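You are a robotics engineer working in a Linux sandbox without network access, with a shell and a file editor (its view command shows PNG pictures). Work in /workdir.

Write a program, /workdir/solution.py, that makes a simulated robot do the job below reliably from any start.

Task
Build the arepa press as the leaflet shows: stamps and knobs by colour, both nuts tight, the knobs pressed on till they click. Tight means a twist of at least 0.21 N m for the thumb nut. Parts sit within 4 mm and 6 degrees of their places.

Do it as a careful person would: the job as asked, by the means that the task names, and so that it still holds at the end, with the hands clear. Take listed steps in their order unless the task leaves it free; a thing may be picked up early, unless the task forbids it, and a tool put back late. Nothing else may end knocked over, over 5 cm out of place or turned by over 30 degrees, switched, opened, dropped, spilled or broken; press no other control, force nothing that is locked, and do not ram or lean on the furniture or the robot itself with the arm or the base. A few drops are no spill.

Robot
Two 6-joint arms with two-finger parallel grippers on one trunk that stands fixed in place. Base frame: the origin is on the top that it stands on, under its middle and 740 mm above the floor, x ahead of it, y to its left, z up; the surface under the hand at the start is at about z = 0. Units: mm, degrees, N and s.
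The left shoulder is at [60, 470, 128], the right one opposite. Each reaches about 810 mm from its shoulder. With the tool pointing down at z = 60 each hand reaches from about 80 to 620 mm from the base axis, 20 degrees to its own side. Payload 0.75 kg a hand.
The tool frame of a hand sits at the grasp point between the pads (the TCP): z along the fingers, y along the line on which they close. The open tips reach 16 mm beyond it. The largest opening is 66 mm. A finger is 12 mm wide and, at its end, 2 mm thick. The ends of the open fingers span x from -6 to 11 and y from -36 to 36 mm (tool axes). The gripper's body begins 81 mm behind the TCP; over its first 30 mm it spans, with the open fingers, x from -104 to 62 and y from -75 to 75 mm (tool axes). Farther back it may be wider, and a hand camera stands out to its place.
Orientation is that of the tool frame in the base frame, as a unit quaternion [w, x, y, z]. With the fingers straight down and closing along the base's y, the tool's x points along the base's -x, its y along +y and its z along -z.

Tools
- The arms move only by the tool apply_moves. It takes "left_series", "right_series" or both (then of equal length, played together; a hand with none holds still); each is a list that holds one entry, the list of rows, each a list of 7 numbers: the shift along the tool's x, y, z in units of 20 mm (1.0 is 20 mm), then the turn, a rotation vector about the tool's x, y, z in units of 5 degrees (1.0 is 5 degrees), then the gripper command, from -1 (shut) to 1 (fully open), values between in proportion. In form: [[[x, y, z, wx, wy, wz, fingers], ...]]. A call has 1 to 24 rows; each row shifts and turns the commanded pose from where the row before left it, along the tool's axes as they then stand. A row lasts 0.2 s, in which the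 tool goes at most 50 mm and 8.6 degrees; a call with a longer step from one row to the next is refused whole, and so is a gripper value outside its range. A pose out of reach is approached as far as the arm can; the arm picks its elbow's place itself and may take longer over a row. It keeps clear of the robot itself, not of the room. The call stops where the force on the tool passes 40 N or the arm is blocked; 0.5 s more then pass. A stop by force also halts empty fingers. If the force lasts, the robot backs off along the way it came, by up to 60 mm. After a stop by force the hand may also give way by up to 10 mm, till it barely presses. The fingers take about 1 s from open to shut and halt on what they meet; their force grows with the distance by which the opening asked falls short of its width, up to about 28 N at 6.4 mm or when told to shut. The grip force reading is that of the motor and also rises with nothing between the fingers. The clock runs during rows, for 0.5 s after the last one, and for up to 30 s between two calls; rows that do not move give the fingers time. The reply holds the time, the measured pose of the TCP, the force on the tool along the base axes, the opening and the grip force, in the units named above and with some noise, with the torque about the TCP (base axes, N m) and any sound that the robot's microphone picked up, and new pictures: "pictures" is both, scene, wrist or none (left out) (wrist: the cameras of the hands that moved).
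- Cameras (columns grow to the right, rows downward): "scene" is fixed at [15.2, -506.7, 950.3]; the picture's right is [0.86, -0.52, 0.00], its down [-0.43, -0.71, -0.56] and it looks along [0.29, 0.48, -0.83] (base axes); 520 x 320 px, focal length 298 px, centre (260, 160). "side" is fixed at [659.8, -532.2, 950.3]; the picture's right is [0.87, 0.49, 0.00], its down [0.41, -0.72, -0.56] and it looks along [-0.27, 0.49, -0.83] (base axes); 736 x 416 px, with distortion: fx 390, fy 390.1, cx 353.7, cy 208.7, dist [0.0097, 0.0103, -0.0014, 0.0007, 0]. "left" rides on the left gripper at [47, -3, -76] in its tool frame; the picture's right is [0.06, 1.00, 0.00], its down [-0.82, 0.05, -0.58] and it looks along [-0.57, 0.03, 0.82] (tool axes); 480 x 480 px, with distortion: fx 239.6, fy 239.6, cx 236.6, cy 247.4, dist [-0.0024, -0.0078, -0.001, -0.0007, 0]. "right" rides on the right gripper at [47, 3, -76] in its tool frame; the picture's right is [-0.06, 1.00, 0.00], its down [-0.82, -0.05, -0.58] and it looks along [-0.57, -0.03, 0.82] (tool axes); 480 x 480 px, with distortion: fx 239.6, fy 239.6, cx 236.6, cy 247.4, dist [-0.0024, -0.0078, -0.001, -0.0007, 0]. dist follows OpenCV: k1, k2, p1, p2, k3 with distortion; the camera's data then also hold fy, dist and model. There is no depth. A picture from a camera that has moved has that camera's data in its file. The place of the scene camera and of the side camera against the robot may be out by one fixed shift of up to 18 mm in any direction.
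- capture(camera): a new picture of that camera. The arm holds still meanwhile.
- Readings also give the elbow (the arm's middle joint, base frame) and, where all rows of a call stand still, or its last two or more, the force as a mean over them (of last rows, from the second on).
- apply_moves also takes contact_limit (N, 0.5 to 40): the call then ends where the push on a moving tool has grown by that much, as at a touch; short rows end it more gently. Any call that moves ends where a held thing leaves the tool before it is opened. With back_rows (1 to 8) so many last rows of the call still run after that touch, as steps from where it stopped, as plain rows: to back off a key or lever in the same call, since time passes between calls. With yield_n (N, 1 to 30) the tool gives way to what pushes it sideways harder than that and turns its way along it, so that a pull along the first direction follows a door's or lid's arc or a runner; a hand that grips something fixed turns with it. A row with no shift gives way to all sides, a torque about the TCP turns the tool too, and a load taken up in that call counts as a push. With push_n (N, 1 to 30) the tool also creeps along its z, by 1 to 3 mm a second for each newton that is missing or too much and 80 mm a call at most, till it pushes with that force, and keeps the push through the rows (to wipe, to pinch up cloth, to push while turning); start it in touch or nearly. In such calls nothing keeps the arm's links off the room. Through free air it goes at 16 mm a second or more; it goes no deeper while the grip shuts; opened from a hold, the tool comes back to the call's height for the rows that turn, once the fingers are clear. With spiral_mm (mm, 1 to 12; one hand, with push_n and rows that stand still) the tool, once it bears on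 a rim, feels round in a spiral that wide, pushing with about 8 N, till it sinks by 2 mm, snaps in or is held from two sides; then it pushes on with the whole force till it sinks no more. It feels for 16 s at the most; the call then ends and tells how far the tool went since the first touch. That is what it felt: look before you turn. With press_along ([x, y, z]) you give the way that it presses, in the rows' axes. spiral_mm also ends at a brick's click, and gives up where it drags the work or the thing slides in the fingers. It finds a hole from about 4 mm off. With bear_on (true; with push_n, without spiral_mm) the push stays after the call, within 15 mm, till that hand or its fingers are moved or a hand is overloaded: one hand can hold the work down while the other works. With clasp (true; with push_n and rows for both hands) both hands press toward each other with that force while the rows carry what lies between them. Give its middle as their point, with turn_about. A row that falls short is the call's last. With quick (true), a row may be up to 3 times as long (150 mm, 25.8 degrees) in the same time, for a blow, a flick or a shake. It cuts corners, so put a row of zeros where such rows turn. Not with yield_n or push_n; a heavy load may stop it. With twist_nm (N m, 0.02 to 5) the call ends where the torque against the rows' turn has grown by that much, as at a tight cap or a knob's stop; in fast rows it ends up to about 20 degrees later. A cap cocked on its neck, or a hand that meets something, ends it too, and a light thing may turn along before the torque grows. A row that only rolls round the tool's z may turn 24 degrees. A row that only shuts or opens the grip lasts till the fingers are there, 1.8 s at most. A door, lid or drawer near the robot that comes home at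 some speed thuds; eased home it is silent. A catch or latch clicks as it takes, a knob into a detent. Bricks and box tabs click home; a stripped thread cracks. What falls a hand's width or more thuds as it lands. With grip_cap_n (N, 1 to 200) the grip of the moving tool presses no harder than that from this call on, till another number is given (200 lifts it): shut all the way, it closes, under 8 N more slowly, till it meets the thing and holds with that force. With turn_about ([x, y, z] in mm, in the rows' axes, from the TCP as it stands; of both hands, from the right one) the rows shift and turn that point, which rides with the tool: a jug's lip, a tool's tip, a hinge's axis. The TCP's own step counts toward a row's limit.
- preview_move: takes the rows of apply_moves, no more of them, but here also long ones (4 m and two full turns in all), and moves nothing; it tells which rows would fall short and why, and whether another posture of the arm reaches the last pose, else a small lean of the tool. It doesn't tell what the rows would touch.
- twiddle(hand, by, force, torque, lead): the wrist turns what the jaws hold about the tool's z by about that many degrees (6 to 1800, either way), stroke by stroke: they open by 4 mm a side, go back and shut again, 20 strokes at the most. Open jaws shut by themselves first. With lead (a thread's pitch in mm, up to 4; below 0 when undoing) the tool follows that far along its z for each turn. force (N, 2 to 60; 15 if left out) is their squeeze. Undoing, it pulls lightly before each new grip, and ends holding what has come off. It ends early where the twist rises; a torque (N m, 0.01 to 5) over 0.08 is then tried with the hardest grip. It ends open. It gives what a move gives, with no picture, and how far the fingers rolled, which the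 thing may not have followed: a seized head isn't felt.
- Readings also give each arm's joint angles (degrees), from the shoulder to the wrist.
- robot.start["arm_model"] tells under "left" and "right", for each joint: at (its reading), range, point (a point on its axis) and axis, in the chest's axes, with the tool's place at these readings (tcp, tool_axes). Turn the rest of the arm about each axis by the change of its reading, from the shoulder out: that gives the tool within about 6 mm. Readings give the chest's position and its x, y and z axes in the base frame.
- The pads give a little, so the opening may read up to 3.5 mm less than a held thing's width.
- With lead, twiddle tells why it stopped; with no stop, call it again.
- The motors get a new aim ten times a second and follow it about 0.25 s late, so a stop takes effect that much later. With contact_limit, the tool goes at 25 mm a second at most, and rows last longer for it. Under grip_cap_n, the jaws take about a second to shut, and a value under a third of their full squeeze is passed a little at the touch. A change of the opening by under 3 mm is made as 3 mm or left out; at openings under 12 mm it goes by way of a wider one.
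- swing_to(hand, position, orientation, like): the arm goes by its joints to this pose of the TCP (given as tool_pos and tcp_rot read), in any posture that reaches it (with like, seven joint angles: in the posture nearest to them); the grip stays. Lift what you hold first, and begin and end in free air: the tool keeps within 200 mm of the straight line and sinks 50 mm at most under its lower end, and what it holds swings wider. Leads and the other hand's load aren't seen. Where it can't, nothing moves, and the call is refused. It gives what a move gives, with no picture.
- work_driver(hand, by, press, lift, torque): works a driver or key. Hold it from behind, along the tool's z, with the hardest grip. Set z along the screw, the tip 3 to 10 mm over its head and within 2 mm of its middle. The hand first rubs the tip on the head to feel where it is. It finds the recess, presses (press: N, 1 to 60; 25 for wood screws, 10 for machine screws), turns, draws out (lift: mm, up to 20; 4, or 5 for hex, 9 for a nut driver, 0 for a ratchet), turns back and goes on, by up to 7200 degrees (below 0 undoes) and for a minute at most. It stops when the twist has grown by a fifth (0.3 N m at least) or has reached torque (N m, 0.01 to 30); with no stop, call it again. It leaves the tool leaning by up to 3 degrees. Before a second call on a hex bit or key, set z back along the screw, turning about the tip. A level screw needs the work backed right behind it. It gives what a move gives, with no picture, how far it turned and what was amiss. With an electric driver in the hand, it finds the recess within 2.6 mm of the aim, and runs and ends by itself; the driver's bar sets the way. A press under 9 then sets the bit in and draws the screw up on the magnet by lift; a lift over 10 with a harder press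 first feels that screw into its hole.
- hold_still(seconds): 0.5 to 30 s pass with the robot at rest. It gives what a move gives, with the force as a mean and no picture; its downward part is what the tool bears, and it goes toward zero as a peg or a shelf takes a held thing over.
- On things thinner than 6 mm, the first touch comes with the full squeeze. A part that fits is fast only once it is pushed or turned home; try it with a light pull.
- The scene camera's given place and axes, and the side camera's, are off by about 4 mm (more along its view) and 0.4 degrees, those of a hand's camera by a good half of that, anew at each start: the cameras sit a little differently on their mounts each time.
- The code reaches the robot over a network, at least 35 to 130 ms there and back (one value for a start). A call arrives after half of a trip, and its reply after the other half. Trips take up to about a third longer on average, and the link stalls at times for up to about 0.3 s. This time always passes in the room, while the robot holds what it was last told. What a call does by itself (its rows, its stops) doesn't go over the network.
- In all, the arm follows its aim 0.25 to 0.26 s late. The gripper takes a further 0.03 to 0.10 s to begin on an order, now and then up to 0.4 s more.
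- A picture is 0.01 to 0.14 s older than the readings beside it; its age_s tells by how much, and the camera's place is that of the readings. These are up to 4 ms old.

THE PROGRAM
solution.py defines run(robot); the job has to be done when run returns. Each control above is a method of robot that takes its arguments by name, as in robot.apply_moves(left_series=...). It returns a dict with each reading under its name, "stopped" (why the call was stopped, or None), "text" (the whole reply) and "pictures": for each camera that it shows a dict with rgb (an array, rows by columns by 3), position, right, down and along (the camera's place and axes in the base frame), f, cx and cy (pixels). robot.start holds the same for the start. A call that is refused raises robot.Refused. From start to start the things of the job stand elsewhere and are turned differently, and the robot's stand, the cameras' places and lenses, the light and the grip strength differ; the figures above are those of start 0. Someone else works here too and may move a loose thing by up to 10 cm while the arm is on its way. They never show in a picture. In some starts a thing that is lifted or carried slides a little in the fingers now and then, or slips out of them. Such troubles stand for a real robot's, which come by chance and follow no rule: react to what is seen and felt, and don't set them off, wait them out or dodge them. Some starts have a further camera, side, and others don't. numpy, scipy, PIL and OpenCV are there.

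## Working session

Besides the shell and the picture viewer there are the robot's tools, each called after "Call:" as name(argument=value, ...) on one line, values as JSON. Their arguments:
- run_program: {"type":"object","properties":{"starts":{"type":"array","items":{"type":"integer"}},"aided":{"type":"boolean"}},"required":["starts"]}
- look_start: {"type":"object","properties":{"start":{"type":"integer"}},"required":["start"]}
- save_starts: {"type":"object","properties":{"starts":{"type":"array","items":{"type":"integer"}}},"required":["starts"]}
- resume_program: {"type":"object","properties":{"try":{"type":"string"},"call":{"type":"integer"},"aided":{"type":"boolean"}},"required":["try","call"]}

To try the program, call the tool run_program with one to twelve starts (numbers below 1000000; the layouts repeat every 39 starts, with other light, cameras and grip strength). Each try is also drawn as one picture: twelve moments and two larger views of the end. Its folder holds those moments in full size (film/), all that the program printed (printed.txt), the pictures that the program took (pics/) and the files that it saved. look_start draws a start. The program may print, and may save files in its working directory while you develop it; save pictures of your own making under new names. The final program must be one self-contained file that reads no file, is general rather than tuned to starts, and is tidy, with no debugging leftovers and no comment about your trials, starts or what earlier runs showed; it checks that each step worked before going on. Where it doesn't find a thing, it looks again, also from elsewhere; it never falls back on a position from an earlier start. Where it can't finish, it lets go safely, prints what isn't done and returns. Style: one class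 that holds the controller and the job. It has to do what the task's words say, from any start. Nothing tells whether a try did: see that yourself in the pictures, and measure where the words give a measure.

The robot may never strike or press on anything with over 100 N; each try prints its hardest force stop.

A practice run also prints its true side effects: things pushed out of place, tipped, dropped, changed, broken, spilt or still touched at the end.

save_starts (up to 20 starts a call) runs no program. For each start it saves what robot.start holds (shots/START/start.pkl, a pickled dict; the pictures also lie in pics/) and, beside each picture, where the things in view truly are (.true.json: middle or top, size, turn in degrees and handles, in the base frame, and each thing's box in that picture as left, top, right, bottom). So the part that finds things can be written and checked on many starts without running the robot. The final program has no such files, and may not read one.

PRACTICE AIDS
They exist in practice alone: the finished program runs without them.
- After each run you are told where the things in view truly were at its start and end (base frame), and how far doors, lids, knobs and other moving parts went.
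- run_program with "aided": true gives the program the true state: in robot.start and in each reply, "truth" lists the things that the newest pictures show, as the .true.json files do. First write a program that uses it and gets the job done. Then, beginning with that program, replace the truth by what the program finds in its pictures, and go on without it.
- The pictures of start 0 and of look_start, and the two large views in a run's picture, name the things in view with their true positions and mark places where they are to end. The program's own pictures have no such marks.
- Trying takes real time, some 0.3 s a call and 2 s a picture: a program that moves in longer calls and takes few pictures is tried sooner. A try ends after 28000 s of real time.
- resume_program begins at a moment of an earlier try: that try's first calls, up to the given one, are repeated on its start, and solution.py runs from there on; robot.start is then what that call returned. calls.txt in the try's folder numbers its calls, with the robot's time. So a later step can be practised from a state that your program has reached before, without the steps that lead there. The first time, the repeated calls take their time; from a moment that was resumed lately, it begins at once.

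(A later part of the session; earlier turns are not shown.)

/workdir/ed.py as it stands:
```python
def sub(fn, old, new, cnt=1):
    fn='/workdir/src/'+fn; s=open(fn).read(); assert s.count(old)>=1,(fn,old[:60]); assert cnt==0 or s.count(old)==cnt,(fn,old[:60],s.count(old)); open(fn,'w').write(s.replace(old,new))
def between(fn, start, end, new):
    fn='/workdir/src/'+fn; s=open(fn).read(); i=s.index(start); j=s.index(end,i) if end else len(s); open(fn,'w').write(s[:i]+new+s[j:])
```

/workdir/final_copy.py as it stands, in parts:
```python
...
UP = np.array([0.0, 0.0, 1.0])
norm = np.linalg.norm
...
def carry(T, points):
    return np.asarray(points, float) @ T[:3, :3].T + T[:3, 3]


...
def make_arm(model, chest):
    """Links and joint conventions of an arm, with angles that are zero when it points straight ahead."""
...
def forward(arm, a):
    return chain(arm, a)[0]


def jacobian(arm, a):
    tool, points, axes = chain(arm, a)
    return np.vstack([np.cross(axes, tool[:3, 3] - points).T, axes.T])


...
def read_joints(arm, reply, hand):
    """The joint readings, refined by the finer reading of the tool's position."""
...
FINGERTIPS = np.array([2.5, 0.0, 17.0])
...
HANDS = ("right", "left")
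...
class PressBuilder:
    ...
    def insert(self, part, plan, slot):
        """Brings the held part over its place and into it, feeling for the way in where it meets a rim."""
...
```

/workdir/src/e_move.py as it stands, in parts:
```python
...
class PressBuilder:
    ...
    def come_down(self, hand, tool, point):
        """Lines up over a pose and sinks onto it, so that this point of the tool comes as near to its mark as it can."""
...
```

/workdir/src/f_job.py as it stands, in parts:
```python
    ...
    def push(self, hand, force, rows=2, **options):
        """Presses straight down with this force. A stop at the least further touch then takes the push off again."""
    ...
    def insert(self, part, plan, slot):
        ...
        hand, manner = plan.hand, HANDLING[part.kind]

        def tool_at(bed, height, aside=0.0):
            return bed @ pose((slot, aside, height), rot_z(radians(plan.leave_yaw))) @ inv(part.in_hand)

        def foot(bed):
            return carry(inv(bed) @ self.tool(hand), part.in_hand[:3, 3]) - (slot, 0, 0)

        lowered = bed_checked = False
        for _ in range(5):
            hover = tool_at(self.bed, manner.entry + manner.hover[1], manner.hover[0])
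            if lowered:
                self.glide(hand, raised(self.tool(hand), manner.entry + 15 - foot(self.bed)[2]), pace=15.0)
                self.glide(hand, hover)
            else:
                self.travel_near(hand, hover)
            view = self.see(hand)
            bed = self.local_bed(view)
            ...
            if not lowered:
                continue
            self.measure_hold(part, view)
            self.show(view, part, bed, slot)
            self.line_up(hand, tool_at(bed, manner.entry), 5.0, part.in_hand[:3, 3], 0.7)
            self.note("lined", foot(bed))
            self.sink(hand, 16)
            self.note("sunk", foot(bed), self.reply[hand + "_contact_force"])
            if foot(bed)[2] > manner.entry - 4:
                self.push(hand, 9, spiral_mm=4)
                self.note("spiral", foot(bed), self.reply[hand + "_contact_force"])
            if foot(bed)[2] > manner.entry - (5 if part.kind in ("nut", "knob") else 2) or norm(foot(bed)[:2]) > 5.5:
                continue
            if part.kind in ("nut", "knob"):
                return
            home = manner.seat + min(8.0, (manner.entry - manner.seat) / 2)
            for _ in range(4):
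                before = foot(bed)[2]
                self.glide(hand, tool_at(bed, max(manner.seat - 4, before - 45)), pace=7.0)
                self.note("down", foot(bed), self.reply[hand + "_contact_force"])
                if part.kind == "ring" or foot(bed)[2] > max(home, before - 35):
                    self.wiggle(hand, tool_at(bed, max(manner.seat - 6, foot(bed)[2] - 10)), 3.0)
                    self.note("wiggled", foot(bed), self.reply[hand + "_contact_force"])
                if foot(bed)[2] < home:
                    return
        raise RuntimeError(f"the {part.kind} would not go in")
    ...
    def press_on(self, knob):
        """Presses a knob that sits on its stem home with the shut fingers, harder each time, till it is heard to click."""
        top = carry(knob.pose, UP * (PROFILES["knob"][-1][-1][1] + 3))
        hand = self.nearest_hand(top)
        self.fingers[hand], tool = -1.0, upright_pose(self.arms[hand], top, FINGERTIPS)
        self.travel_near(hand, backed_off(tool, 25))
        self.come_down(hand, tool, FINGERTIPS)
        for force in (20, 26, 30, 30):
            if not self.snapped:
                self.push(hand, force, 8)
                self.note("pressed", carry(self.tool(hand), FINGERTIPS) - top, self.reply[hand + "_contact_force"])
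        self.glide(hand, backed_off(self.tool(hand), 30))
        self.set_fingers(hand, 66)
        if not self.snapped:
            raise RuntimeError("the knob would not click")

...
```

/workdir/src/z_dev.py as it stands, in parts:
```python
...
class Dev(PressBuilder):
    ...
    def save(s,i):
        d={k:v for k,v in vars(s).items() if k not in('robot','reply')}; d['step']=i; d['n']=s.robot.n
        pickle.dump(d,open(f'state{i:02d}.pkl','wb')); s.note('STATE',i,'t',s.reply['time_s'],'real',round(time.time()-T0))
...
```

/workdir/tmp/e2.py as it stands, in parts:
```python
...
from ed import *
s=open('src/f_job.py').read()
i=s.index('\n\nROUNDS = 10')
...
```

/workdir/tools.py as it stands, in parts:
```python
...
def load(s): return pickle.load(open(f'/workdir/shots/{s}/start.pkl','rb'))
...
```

```bash
cd /workdir && for x in "113 88 95" "116 92 99" "121 82 89" "121 108 115"; do set -- $x; echo $1; ./ln 029_start$1 $2 $3 | cut -c1-120; done; ./lg 029_start121 84 88; python - <<'E'
import glob
for run in ('024','025','026','027','029'):
    n=s=f=0
    for d in glob.glob(f'/workdir/runs/{run}_start*'):
        kind=None
        for l in open(d+'/notes.txt'):
            p=l.split()
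            if len(p)>2 and p[1]=='PLAN': kind=p[2]
            if kind=='ring' and len(p)>1:
                n+=p[1]=='sunk'; s+=p[1]=='spiral'; f+='passed its limit' in l
    print(run,'ring insertions',n,'spirals',s,'force stops',f)
E
```

```text
113
 88 bed 72 0.9 [-0.8 -0.1 1.2 -0.2 0. -0.3]
 88 hold 113 0.88 [-1. 0.3 0.7 0. -1.3 0. ]
 90 lined [-0.4 -0. 25.5]
 91 sunk [-0.3 -0.3 17. ] [-8.2, -10.2, 3.9]
 !! 92 the right tool went since the first touch: [0.8, 0.8, -0.5] stopped in row 2 (right hand): the force on the tool 
 92 spiral [-1.4 1.2 13. ] [-9.0, -11.5, -1.7]
 93 down [-1.4 1.6 13.3] [14.7, 17.0, 4.3]
 94 wiggled [-0.6 0.7 13. ] [5.1, 5.4, -0.8]
116
 92 bed 78 0.85 [-0.9 -0.2 0.5 -0.1 0. -0.4]
 92 hold 114 0.84 [-0.4 -0.3 0.6 -0.2 -1.7 0. ]
 94 lined [-0.5 0.1 24.7]
 95 sunk [-0.1 -0.3 17. ] [-0.3, -1.6, 6.5]
 !! 96 the right tool went since the first touch: [-0.5, -1.6, -3.7] stopped in row 2 (right hand): the force on the too
 96 spiral [ 0.2 0.5 11.9] [-10.2, -14.5, -4.4]
 97 down [ 0.3 0.2 12.9] [-13.0, -19.4, -2.6]
 98 wiggled [-0.2 0.8 12.1] [9.7, 13.8, 2.5]
121
 84 lined [-1.1 0.8 26.8]
 85 sunk [-0.2 0. 17.5] [-3.1, -5.8, 6.1]
 !! 86 the right tool went since the first touch: [1.3, 1.6, -1.5] stopped in row 2 (right hand): the force on the tool 
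 86 spiral [-2.5 1.8 12.3] [-0.5, -1.6, 2.7]
 87 down [-1.3 1.7 12.5] [12.2, 14.7, 0.9]
 88 wiggled [-0.8 1.3 12.5] [7.4, 7.5, -1.0]
121
 109 bed 100 0.98 [ 0.7 1.1 -1.2 0.1 -0.1 -0. ]
 109 hold 104 0.78 [-1.1 0.4 1. 0.2 -1. -0. ]
 110 lined [ 0.9 0.8 25.6]
 111 sunk [-0.1 1.3 17. ] [2.6, -3.0, 5.9]
 !! 112 the left tool went since the first touch: [0.6, -0.2, -1.5] stopped in row 2 (left hand): the force on the tool 
 112 spiral [ 0.4 1.7 12.4] [2.3, -5.0, 4.2]
 113 down [ 0.7 1.7 12.4] [11.7, -16.9, 4.5]
 114 wiggled [ 0.7 1.8 12.4] [10.3, -14.3, 4.7]
84 r 9 d 1 1 -0 0 0 -0 |p 423.6 -16.8 51.0 |F 3 2 5 |o 54 |j 51 34 79 1 42 1 
85 r 8 d 8 -1 12 0 2 0 |p 423.0 -17.4 41.7 |F -3 -6 6 |o 54 |j 51 34 79 1 41 1 
86 r 2 d 0 0 0 0 0 0 |p 424.7 -15.0 36.6 |F -0 -2 3 |o 54 |j 51 36 78 2 42 -1 push_n=9 spiral_mm=4 STOP
87 r 2 d 1 -0 -5 0 -1 1 |p 424.5 -16.7 36.7 |F 12 15 1 |o 54 |j 51 35 80 1 39 1 
88 r 13 d 1 -0 2 0 -0 0 |p 424.1 -17.1 36.6 |F 7 8 -1 |o 54 |j 51 35 80 1 39 1 
024 ring insertions 16 spirals 4 force stops 0
025 ring insertions 47 spirals 7 force stops 1
026 ring insertions 48 spirals 4 force stops 0
027 ring insertions 49 spirals 8 force stops 1
029 ring insertions 49 spirals 8 force stops 4
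```

View /workdir/runs/029_start118/film.png

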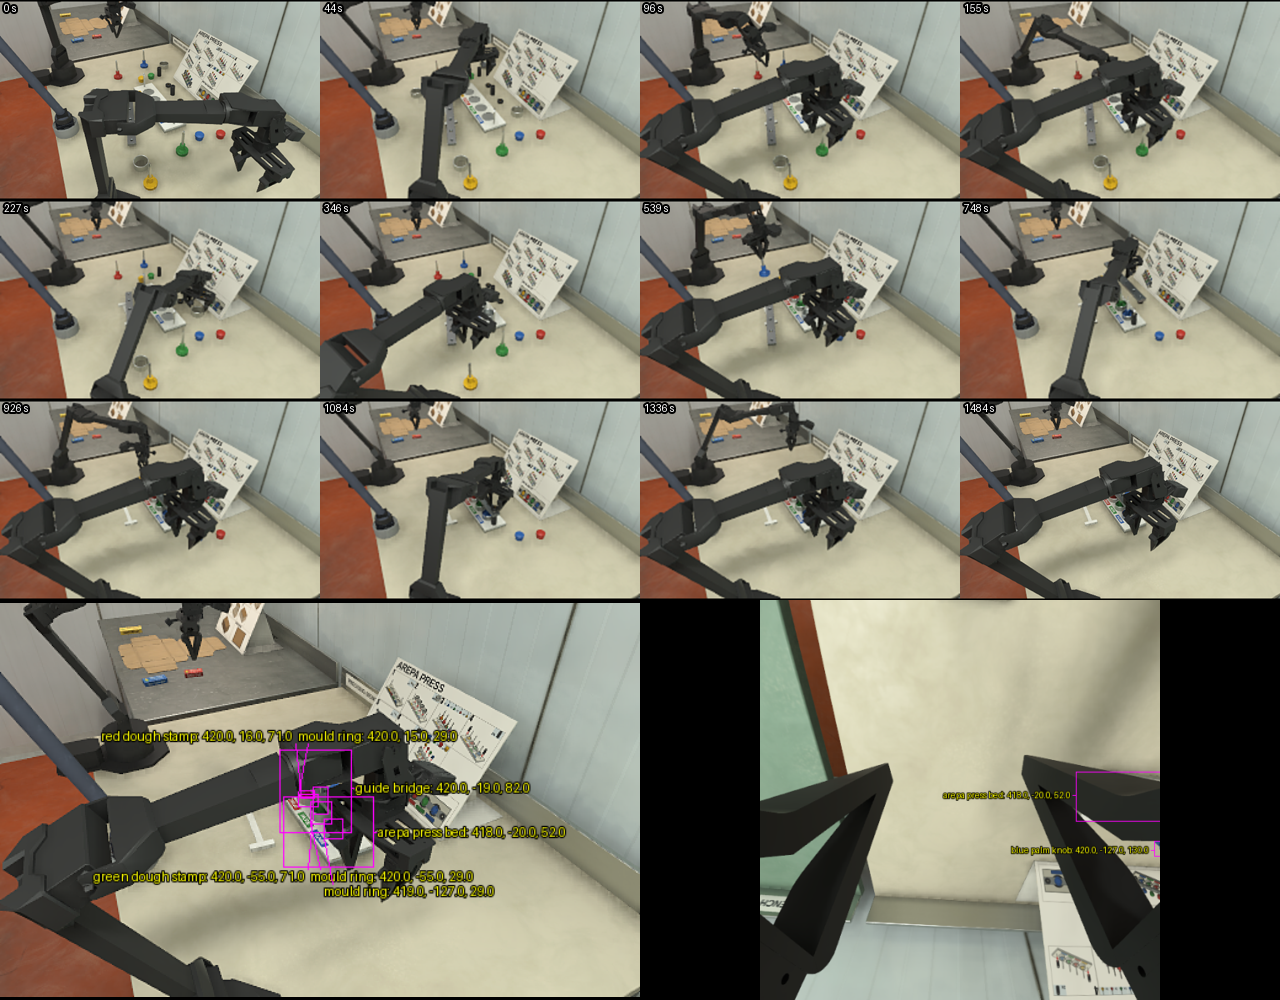

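```bash
cd /workdir && ./ln 029_start114 621 628 | cut -c1-110; ./lg 029_start114 597 606; ./lg 029_start114 621 627; python - <<'E'
import glob,collections,numpy as np
Z=[];C=collections.Counter()
for d in sorted(glob.glob('/workdir/runs/02[4-79]_start*')):
    kind=None;L=open(d+'/notes.txt').read().split('\n');k=0;out=[]
    for i,l in enumerate(L):
        p=l.replace('[',' ').replace(']',' ').split()
        if len(p)>2 and p[1]=='PLAN': kind=p[2]
        if kind=='ring' and len(p)>1 and p[1]=='sunk': Z.append(float(p[4]))
        if len(p)>1 and p[1]=='pressed': k+=1
        if len(p)>2 and p[1]=='STATE' and int(p[2])>13: C[k]+=1; out.append(k); k=0
    if out and max(out)>1: print(d[-12:],out)
print(np.histogram(Z,np.arange(11,25))); print(C)
E
ls runs/029_start118/pics | grep png | tail -3; python -c "
from PIL import Image; import glob
f=sorted(glob.glob('/workdir/runs/029_start118/pics/*.png'))[-2:]
im=Image.new('RGB',(960,480))
for i,x in enumerate(f): im.paste(Image.open(x),(480*i,0))
im.save('/workdir/tmp/a.png')"
```

```text
 621 came down [0.2 0. 1.5]
 !! 623 stopped in row 2 (left hand): the force on the tool changed by as much as was asked; the commanded pos
 623 pressed [ 2.4 -2.6 0.5] [-8.0, 8.7, -3.2]
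 !! 625 stopped in row 2 (left hand): the force on the tool changed by as much as was asked; the commanded pos
 625 pressed [ 3.3 -3.9 1.3] [-5.7, 6.9, -4.2]
 !! 626 heard: snap
 !! 627 stopped in row 2 (left hand): the force on the tool changed by as much as was asked; the commanded pos
 627 pressed [ 6.5 -7.3 0.1] [-5.5, 6.6, -1.0]
597 l 8 d 2 -2 17 0 2 0 |p 423.8 22.5 162.2 |F -8 12 -3 |o 0 |j 51 44 36 -1 92 -0 
598 l 8 d 0 0 0 0 0 0 |p 425.9 20.5 159.8 |F 9 -10 26 |o 0 |j 51 41 41 -1 86 -0 push_n=20 
599 l 8 d 1 -0 8 0 0 0 |p 425.8 20.6 160.1 |F -7 9 -2 |o 0 |j 51 41 41 -1 86 -0 contact_limit=0.5 STOP
600 l 8 d 0 0 0 0 0 0 |p 427.0 20.0 159.7 |F 4 -6 31 |o 0 |j 51 37 49 -1 78 -0 push_n=26 
601 l 8 d 2 -0 8 0 0 0 |p 426.9 20.1 160.0 |F -5 7 -1 |o 0 |j 51 37 49 -1 78 -0 contact_limit=0.5 STOP
602 l 8 d 0 0 0 0 0 0 |p 428.9 17.6 159.4 |F 5 -5 32 |o 0 |j 51 34 56 -1 70 -0 push_n=30 
603 l 8 d 2 -0 8 0 0 0 |p 428.9 17.2 159.7 |F -5 5 0 |o 0 |j 51 34 56 -1 70 -0 contact_limit=0.5 STOP
604 l 8 d 0 0 0 0 0 0 |p 431.3 14.3 158.3 |F 4 -6 31 |o 0 |j 51 31 62 -1 63 -0 push_n=30 
605 l 8 d 3 -0 7 0 0 0 |p 431.5 13.9 158.4 |F -3 2 1 |o 0 |j 51 31 62 -1 62 -0 contact_limit=0.5 STOP
606 l 3 d 2 1 -35 -0 -0 -0 |p 423.0 24.3 177.4 |F 14 -16 2 |o 0 |j 51 28 63 -1 65 -0 
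621 l 9 d 2 -2 17 0 2 0 |p 424.2 22.0 161.9 |F -1 2 2 |o 0 |j 51 44 35 -1 92 0 
622 l 8 d 0 0 0 0 0 0 |p 425.7 20.4 160.2 |F 10 -12 27 |o 0 |j 51 40 42 -1 85 0 push_n=20 
623 l 8 d 1 -0 8 0 0 0 |p 425.8 20.1 160.4 |F -8 9 -3 |o 0 |j 51 40 42 -1 85 0 contact_limit=0.5 STOP
624 l 8 d 0 0 0 0 0 0 |p 426.5 19.3 159.9 |F 3 -5 31 |o 0 |j 51 37 50 -1 78 0 push_n=26 
625 l 8 d 2 -0 8 0 0 0 |p 426.1 19.4 160.5 |F -6 7 -4 |o 0 |j 51 36 50 -1 78 0 contact_limit=0.5 STOP
626 l 8 d 0 0 0 0 0 0 |p 428.7 16.9 158.2 |F 4 -5 33 |o 0 |j 51 33 57 -1 70 0 push_n=30 
627 l 8 d 2 -0 8 0 0 0 |p 428.6 16.8 158.4 |F -6 7 -1 |o 0 |j 51 33 57 -1 70 0 contact_limit=0.5 STOP
/024_start58 [2, 1, 1, 1]
/024_start88 [1, 2, 1, 1]
/025_start68 [2, 1, 1, 1]
/026_start79 [2, 1, 1, 2]
027_start102 [2, 1, 0, 1]
027_start107 [2, 1, 1, 2]
027_start109 [1, 2, 1, 1]
029_start114 [1, 7, 1, 1]
029_start116 [1, 2, 1, 1]
029_start118 [2, 1, 1, 2]
029_start122 [2, 1, 2, 1]
(array([ 0,  0,  6, 28, 75, 68, 26,  5,  1,  0,  0,  0,  0]), array([11, 12, 13, 14, 15, 16, 17, 18, 19, 20, 21, 22, 23, 24]))
Counter({1: 179, 2: 14, 0: 2, 7: 1})
722_right.png
729_right.png
731_right.png
```

View /workdir/tmp/a.png

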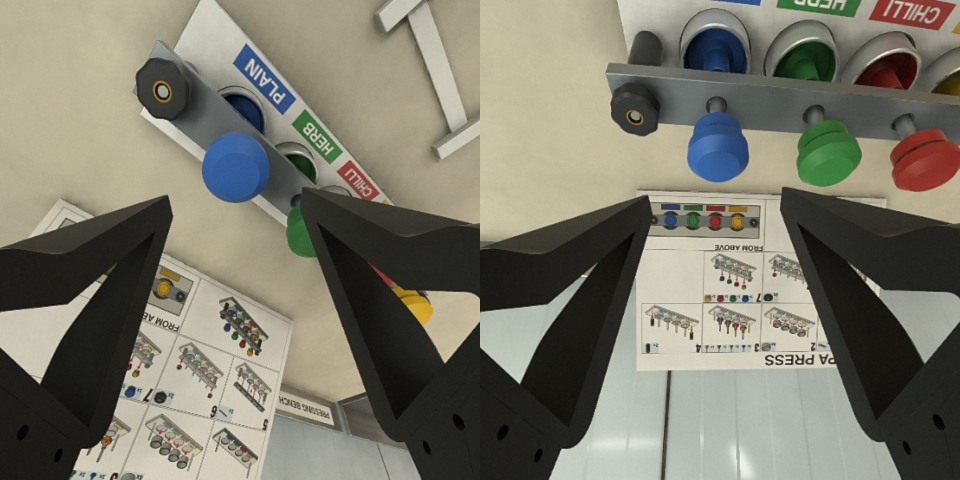

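```bash
cd /workdir && cat > tmp/k2.py <<'E'
import glob,pickle,sys,numpy as np
sys.path.insert(0,'/workdir'); exec(open('/workdir/final_copy.py').read())
R=[]
for d in sorted(glob.glob('/workdir/runs/02[4-79]_start*')):
    st,L=pickle.load(open(d+'/log.pkl','rb'))
    arms={h:make_arm(st['arm_model'][h],np.round(st['chest position'])) for h in HANDS}
    for i,(k,a,o) in enumerate(L):
        if a.get('push_n')==20:
            h='left' if 'left_series' in a else 'right'; arm=arms[h]
            a0,a1=read_joints(arm,L[i-1][2],h),read_joints(arm,o,h)
            p0,p1=(carry(forward(arm,x),FINGERTIPS) for x in (a0,a1))
            u=(p0-arm.shoulder)*(1,1,0); r=norm(u); u/=r
            J=jacobian(arm,a0)[:3,:3]; dd=J@J.T@-UP
            F=np.array(o[h+'_contact_force'])
            R.append((r,degrees(atan2(dd@u,-dd[2])),(p1-p0)@u,(p1-p0)[2],degrees((a1-a0)[[1,2,4]].sum()),F@u,F[2],'snap' in str(o.get('heard'))))
R=np.array(R); np.set_printoptions(precision=1,suppress=True)
print('reach  compl.angle drift dz tilt Fr Fz clicked')
for lo in range(340,680,40):
    m=(R[:,0]>=lo)&(R[:,0]<lo+40)
    if m.any(): print(m.sum(),R[m].mean(0),round(R[m,2].std(),1),round(R[m,7].mean(),2))
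E
python tmp/k2.py
```

```text
reach  compl.angle drift dz tilt Fr Fz clicked
2 [372.2 -15.4   2.1  -3.1  -1.5   3.7  26.6   1. ] 1.1 1.0
7 [402.3 -13.1   2.4  -3.2  -1.7   5.1  27.3   1. ] 0.6 1.0
25 [436.7 -10.8   2.6  -2.3  -1.8   6.5  27.1   1. ] 0.7 0.96
52 [483.9  -7.6   2.5  -1.8  -2.1   9.1  27.    0.8] 0.8 0.83
46 [523.2  -4.7   1.9  -2.3  -2.2  12.4  26.8   0.8] 0.6 0.8
51 [559.4  -3.4   2.3  -1.7  -2.5  13.2  26.3   0.7] 0.8 0.67
11 [586.3  -3.1   2.6  -1.7  -2.6  13.5  26.4   0.8] 0.6 0.82
1 [623.5  -2.8   3.5  -1.   -3.1  12.1  24.3   0. ] 0.0 0.0
```

```bash
cd /workdir && python - <<'E'
from ed import *
sub('f_job.py','''        self.come_down(hand, tool, FINGERTIPS)
        for force in (20, 26, 30, 30):
            if not self.snapped:
                self.push(hand, force, 8)
''','''        for force in (24, 30, 30):
            if not self.snapped:
                self.come_down(hand, tool, FINGERTIPS)
                self.push(hand, force, 8)
''')
sub('f_job.py','''            home = manner.seat + min(8.0, (manner.entry - manner.seat) / 2)
''','')
sub('f_job.py','''        lowered = bed_checked = False
''','''        home = manner.seat + min(8.0, (manner.entry - manner.seat) / 2)
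        lowered = bed_checked = False
''')
sub('f_job.py','if foot(bed)[2] > manner.entry - 4:','if foot(bed)[2] > max(manner.entry - 4, home):')
sub('f_job.py','with the shut fingers, harder each time, till','with the shut fingers, harder if need be, till')
E
grep "STATE 14" runs/029_start114/notes.txt; ./mk "RESUME='/workdir/runs/029_start114/state14.pkl'"
```

```text
   567 STATE 14 t 1228.9 real 1665
```

Call:
resume_program(try="029_start114", call=567)

```text
start 114: the program ran to its end; ended at 1485 s after 118 calls; force stops 0; side effects: none; picture: runs/030_start114/film.png
truly, at the start (base frame, mm): arepa press bed middle [418.0, -20.0, 52.0], turned -90.0 degrees; mould ring middle [641.0, -316.0, 14.0], turned -151.0 degrees; yellow dough stamp middle [215.0, -367.0, 56.0], turned 61.0 degrees; mould ring middle [485.0, 405.0, 14.0], turned 120.0 degrees; red dough stamp middle [354.0, 245.0, 56.0], turned -133.0 degrees; mould ring middle [301.0, -224.0, 14.0], turned 119.0 degrees; green dough stamp middle [454.0, -309.0, 56.0], turned 29.0 degrees; mould ring middle [473.0, 253.0, 14.0], turned -5.0 degrees; blue dough stamp middle [377.0, 365.0, 56.0], turned -64.0 degrees; guide bridge middle [208.0, 29.0, 6.0], turned -86.0 degrees; spacer sleeve middle [254.0, 274.0, 28.0], turned -145.0 degrees; spacer sleeve middle [371.0, -443.0, 28.0], turned 53.0 degrees; yellow palm knob middle [566.0, 292.0, 15.0], turned 85.0 degrees; red palm knob middle [563.0, -365.0, 15.0], turned -1.0 degrees; green palm knob middle [536.0, 178.0, 15.0], turned 138.0 degrees; blue palm knob middle [536.0, -243.0, 15.0], turned 39.0 degrees
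truly, at the end (base frame, mm): arepa press bed middle [418.0, -20.0, 52.0], turned -90.0 degrees; mould ring middle [419.0, -128.0, 29.0], turned 131.0 degrees; yellow dough stamp middle [419.0, 88.0, 71.0], turned 128.0 degrees; mould ring middle [419.0, 88.0, 29.0], turned 82.0 degrees; red dough stamp middle [419.0, 16.0, 71.0], turned -147.0 degrees; mould ring middle [420.0, -55.0, 29.0], turned 124.0 degrees; green dough stamp middle [419.0, -55.0, 71.0], turned 56.0 degrees; mould ring middle [420.0, 16.0, 29.0], turned -44.0 degrees; blue dough stamp middle [420.0, -127.0, 71.0], turned -77.0 degrees; guide bridge middle [419.0, -19.0, 82.0], turned -90.0 degrees; spacer sleeve middle [419.0, 142.0, 48.0], turned -175.0 degrees; spacer sleeve middle [420.0, -181.0, 48.0], turned 118.0 degrees; yellow palm knob middle [419.0, 88.0, 130.0], turned 56.0 degrees; red palm knob middle [419.0, 16.0, 130.0], turned 37.0 degrees; green palm knob middle [419.0, -55.0, 130.0], turned 38.0 degrees; blue palm knob middle [420.0, -127.0, 130.0], turned 55.0 degrees
all steps done
```

```bash
cd /workdir && d=$(ls -td runs/*/ | head -1); echo $d; grep -E "STATE|pressed|snap|TROUBLE|came" $d/notes.txt | sed 's/  */ /g' | cut -c1-90
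```

```text
runs/030_start114/
 567 STATE 14 t 1228.9 real 0
 600 came down [ 0.9 -0.6 0.6]
 !! 601 apply_moves heard: snap
 602 pressed [ 2.2 -1.4 -0.4] [-12.6, 16.6, -7.6]
 604 STATE 15 t 1310.4 real 79
 650 came down [-0.3 0.6 0.8]
 !! 651 apply_moves heard: snap
 652 pressed [ 1.8 3.1 -1. ] [-11.1, -12.8, -5.6]
 654 STATE 16 t 1420.7 real 193
 680 came down [ 0. -0.1 2.9]
 !! 681 apply_moves heard: snap
 682 pressed [ 1.9 1.7 -1.4] [-0.7, -0.9, 3.5]
 684 STATE 17 t 1479.6 real 259
```

```bash
cd /workdir && ./mkf && python tmp/unused.py && grep -n -i -E "note|debug|truth|pickle|open\(|start [0-9]|trial" solution.py; tail -32 solution.py; sed -n '500,503p' runs/029_start114/calls.txt | cut -c1-200
```

```text
method __init__
undefined []
1912:    def bring_into_open(self, kind, colour, slot):
                    return True
            except Exception as trouble:  # whatever it is, nothing may be left in the hand
                print("Trouble:", trouble)
        return False

    def withdraw(self):
        if self.busy_hand:
            self.park(self.busy_hand)
        return True

    def do_step(self, index):
        if index == len(POCKET_X):
            for step in STEPS[index + 1:]:
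                self.persist(self.bring_into_open, *step)
        return self.persist(self.fit_part, *STEPS[index])

    def build(self):
        """Does the steps in their order and parks the hands; returns the steps that are not done."""
        done = 0
        if self.persist(self.survey):
            while done < len(STEPS) and self.do_step(done):
                done += 1
        self.persist(self.withdraw)
        return STEPS[done:]


def run(robot):
    not_done = PressBuilder(robot).build()
    for kind, colour, slot in not_done:
        print("Not done:", *filter(None, (colour, kind)), f"at x = {slot:.0f} mm on the bed")
    if not not_done:
        print("The press is built.")
500 1091.8 s apply_moves
501 1094.1 s apply_moves
502 1094.9 s apply_moves
503 1096.4 s apply_moves
```

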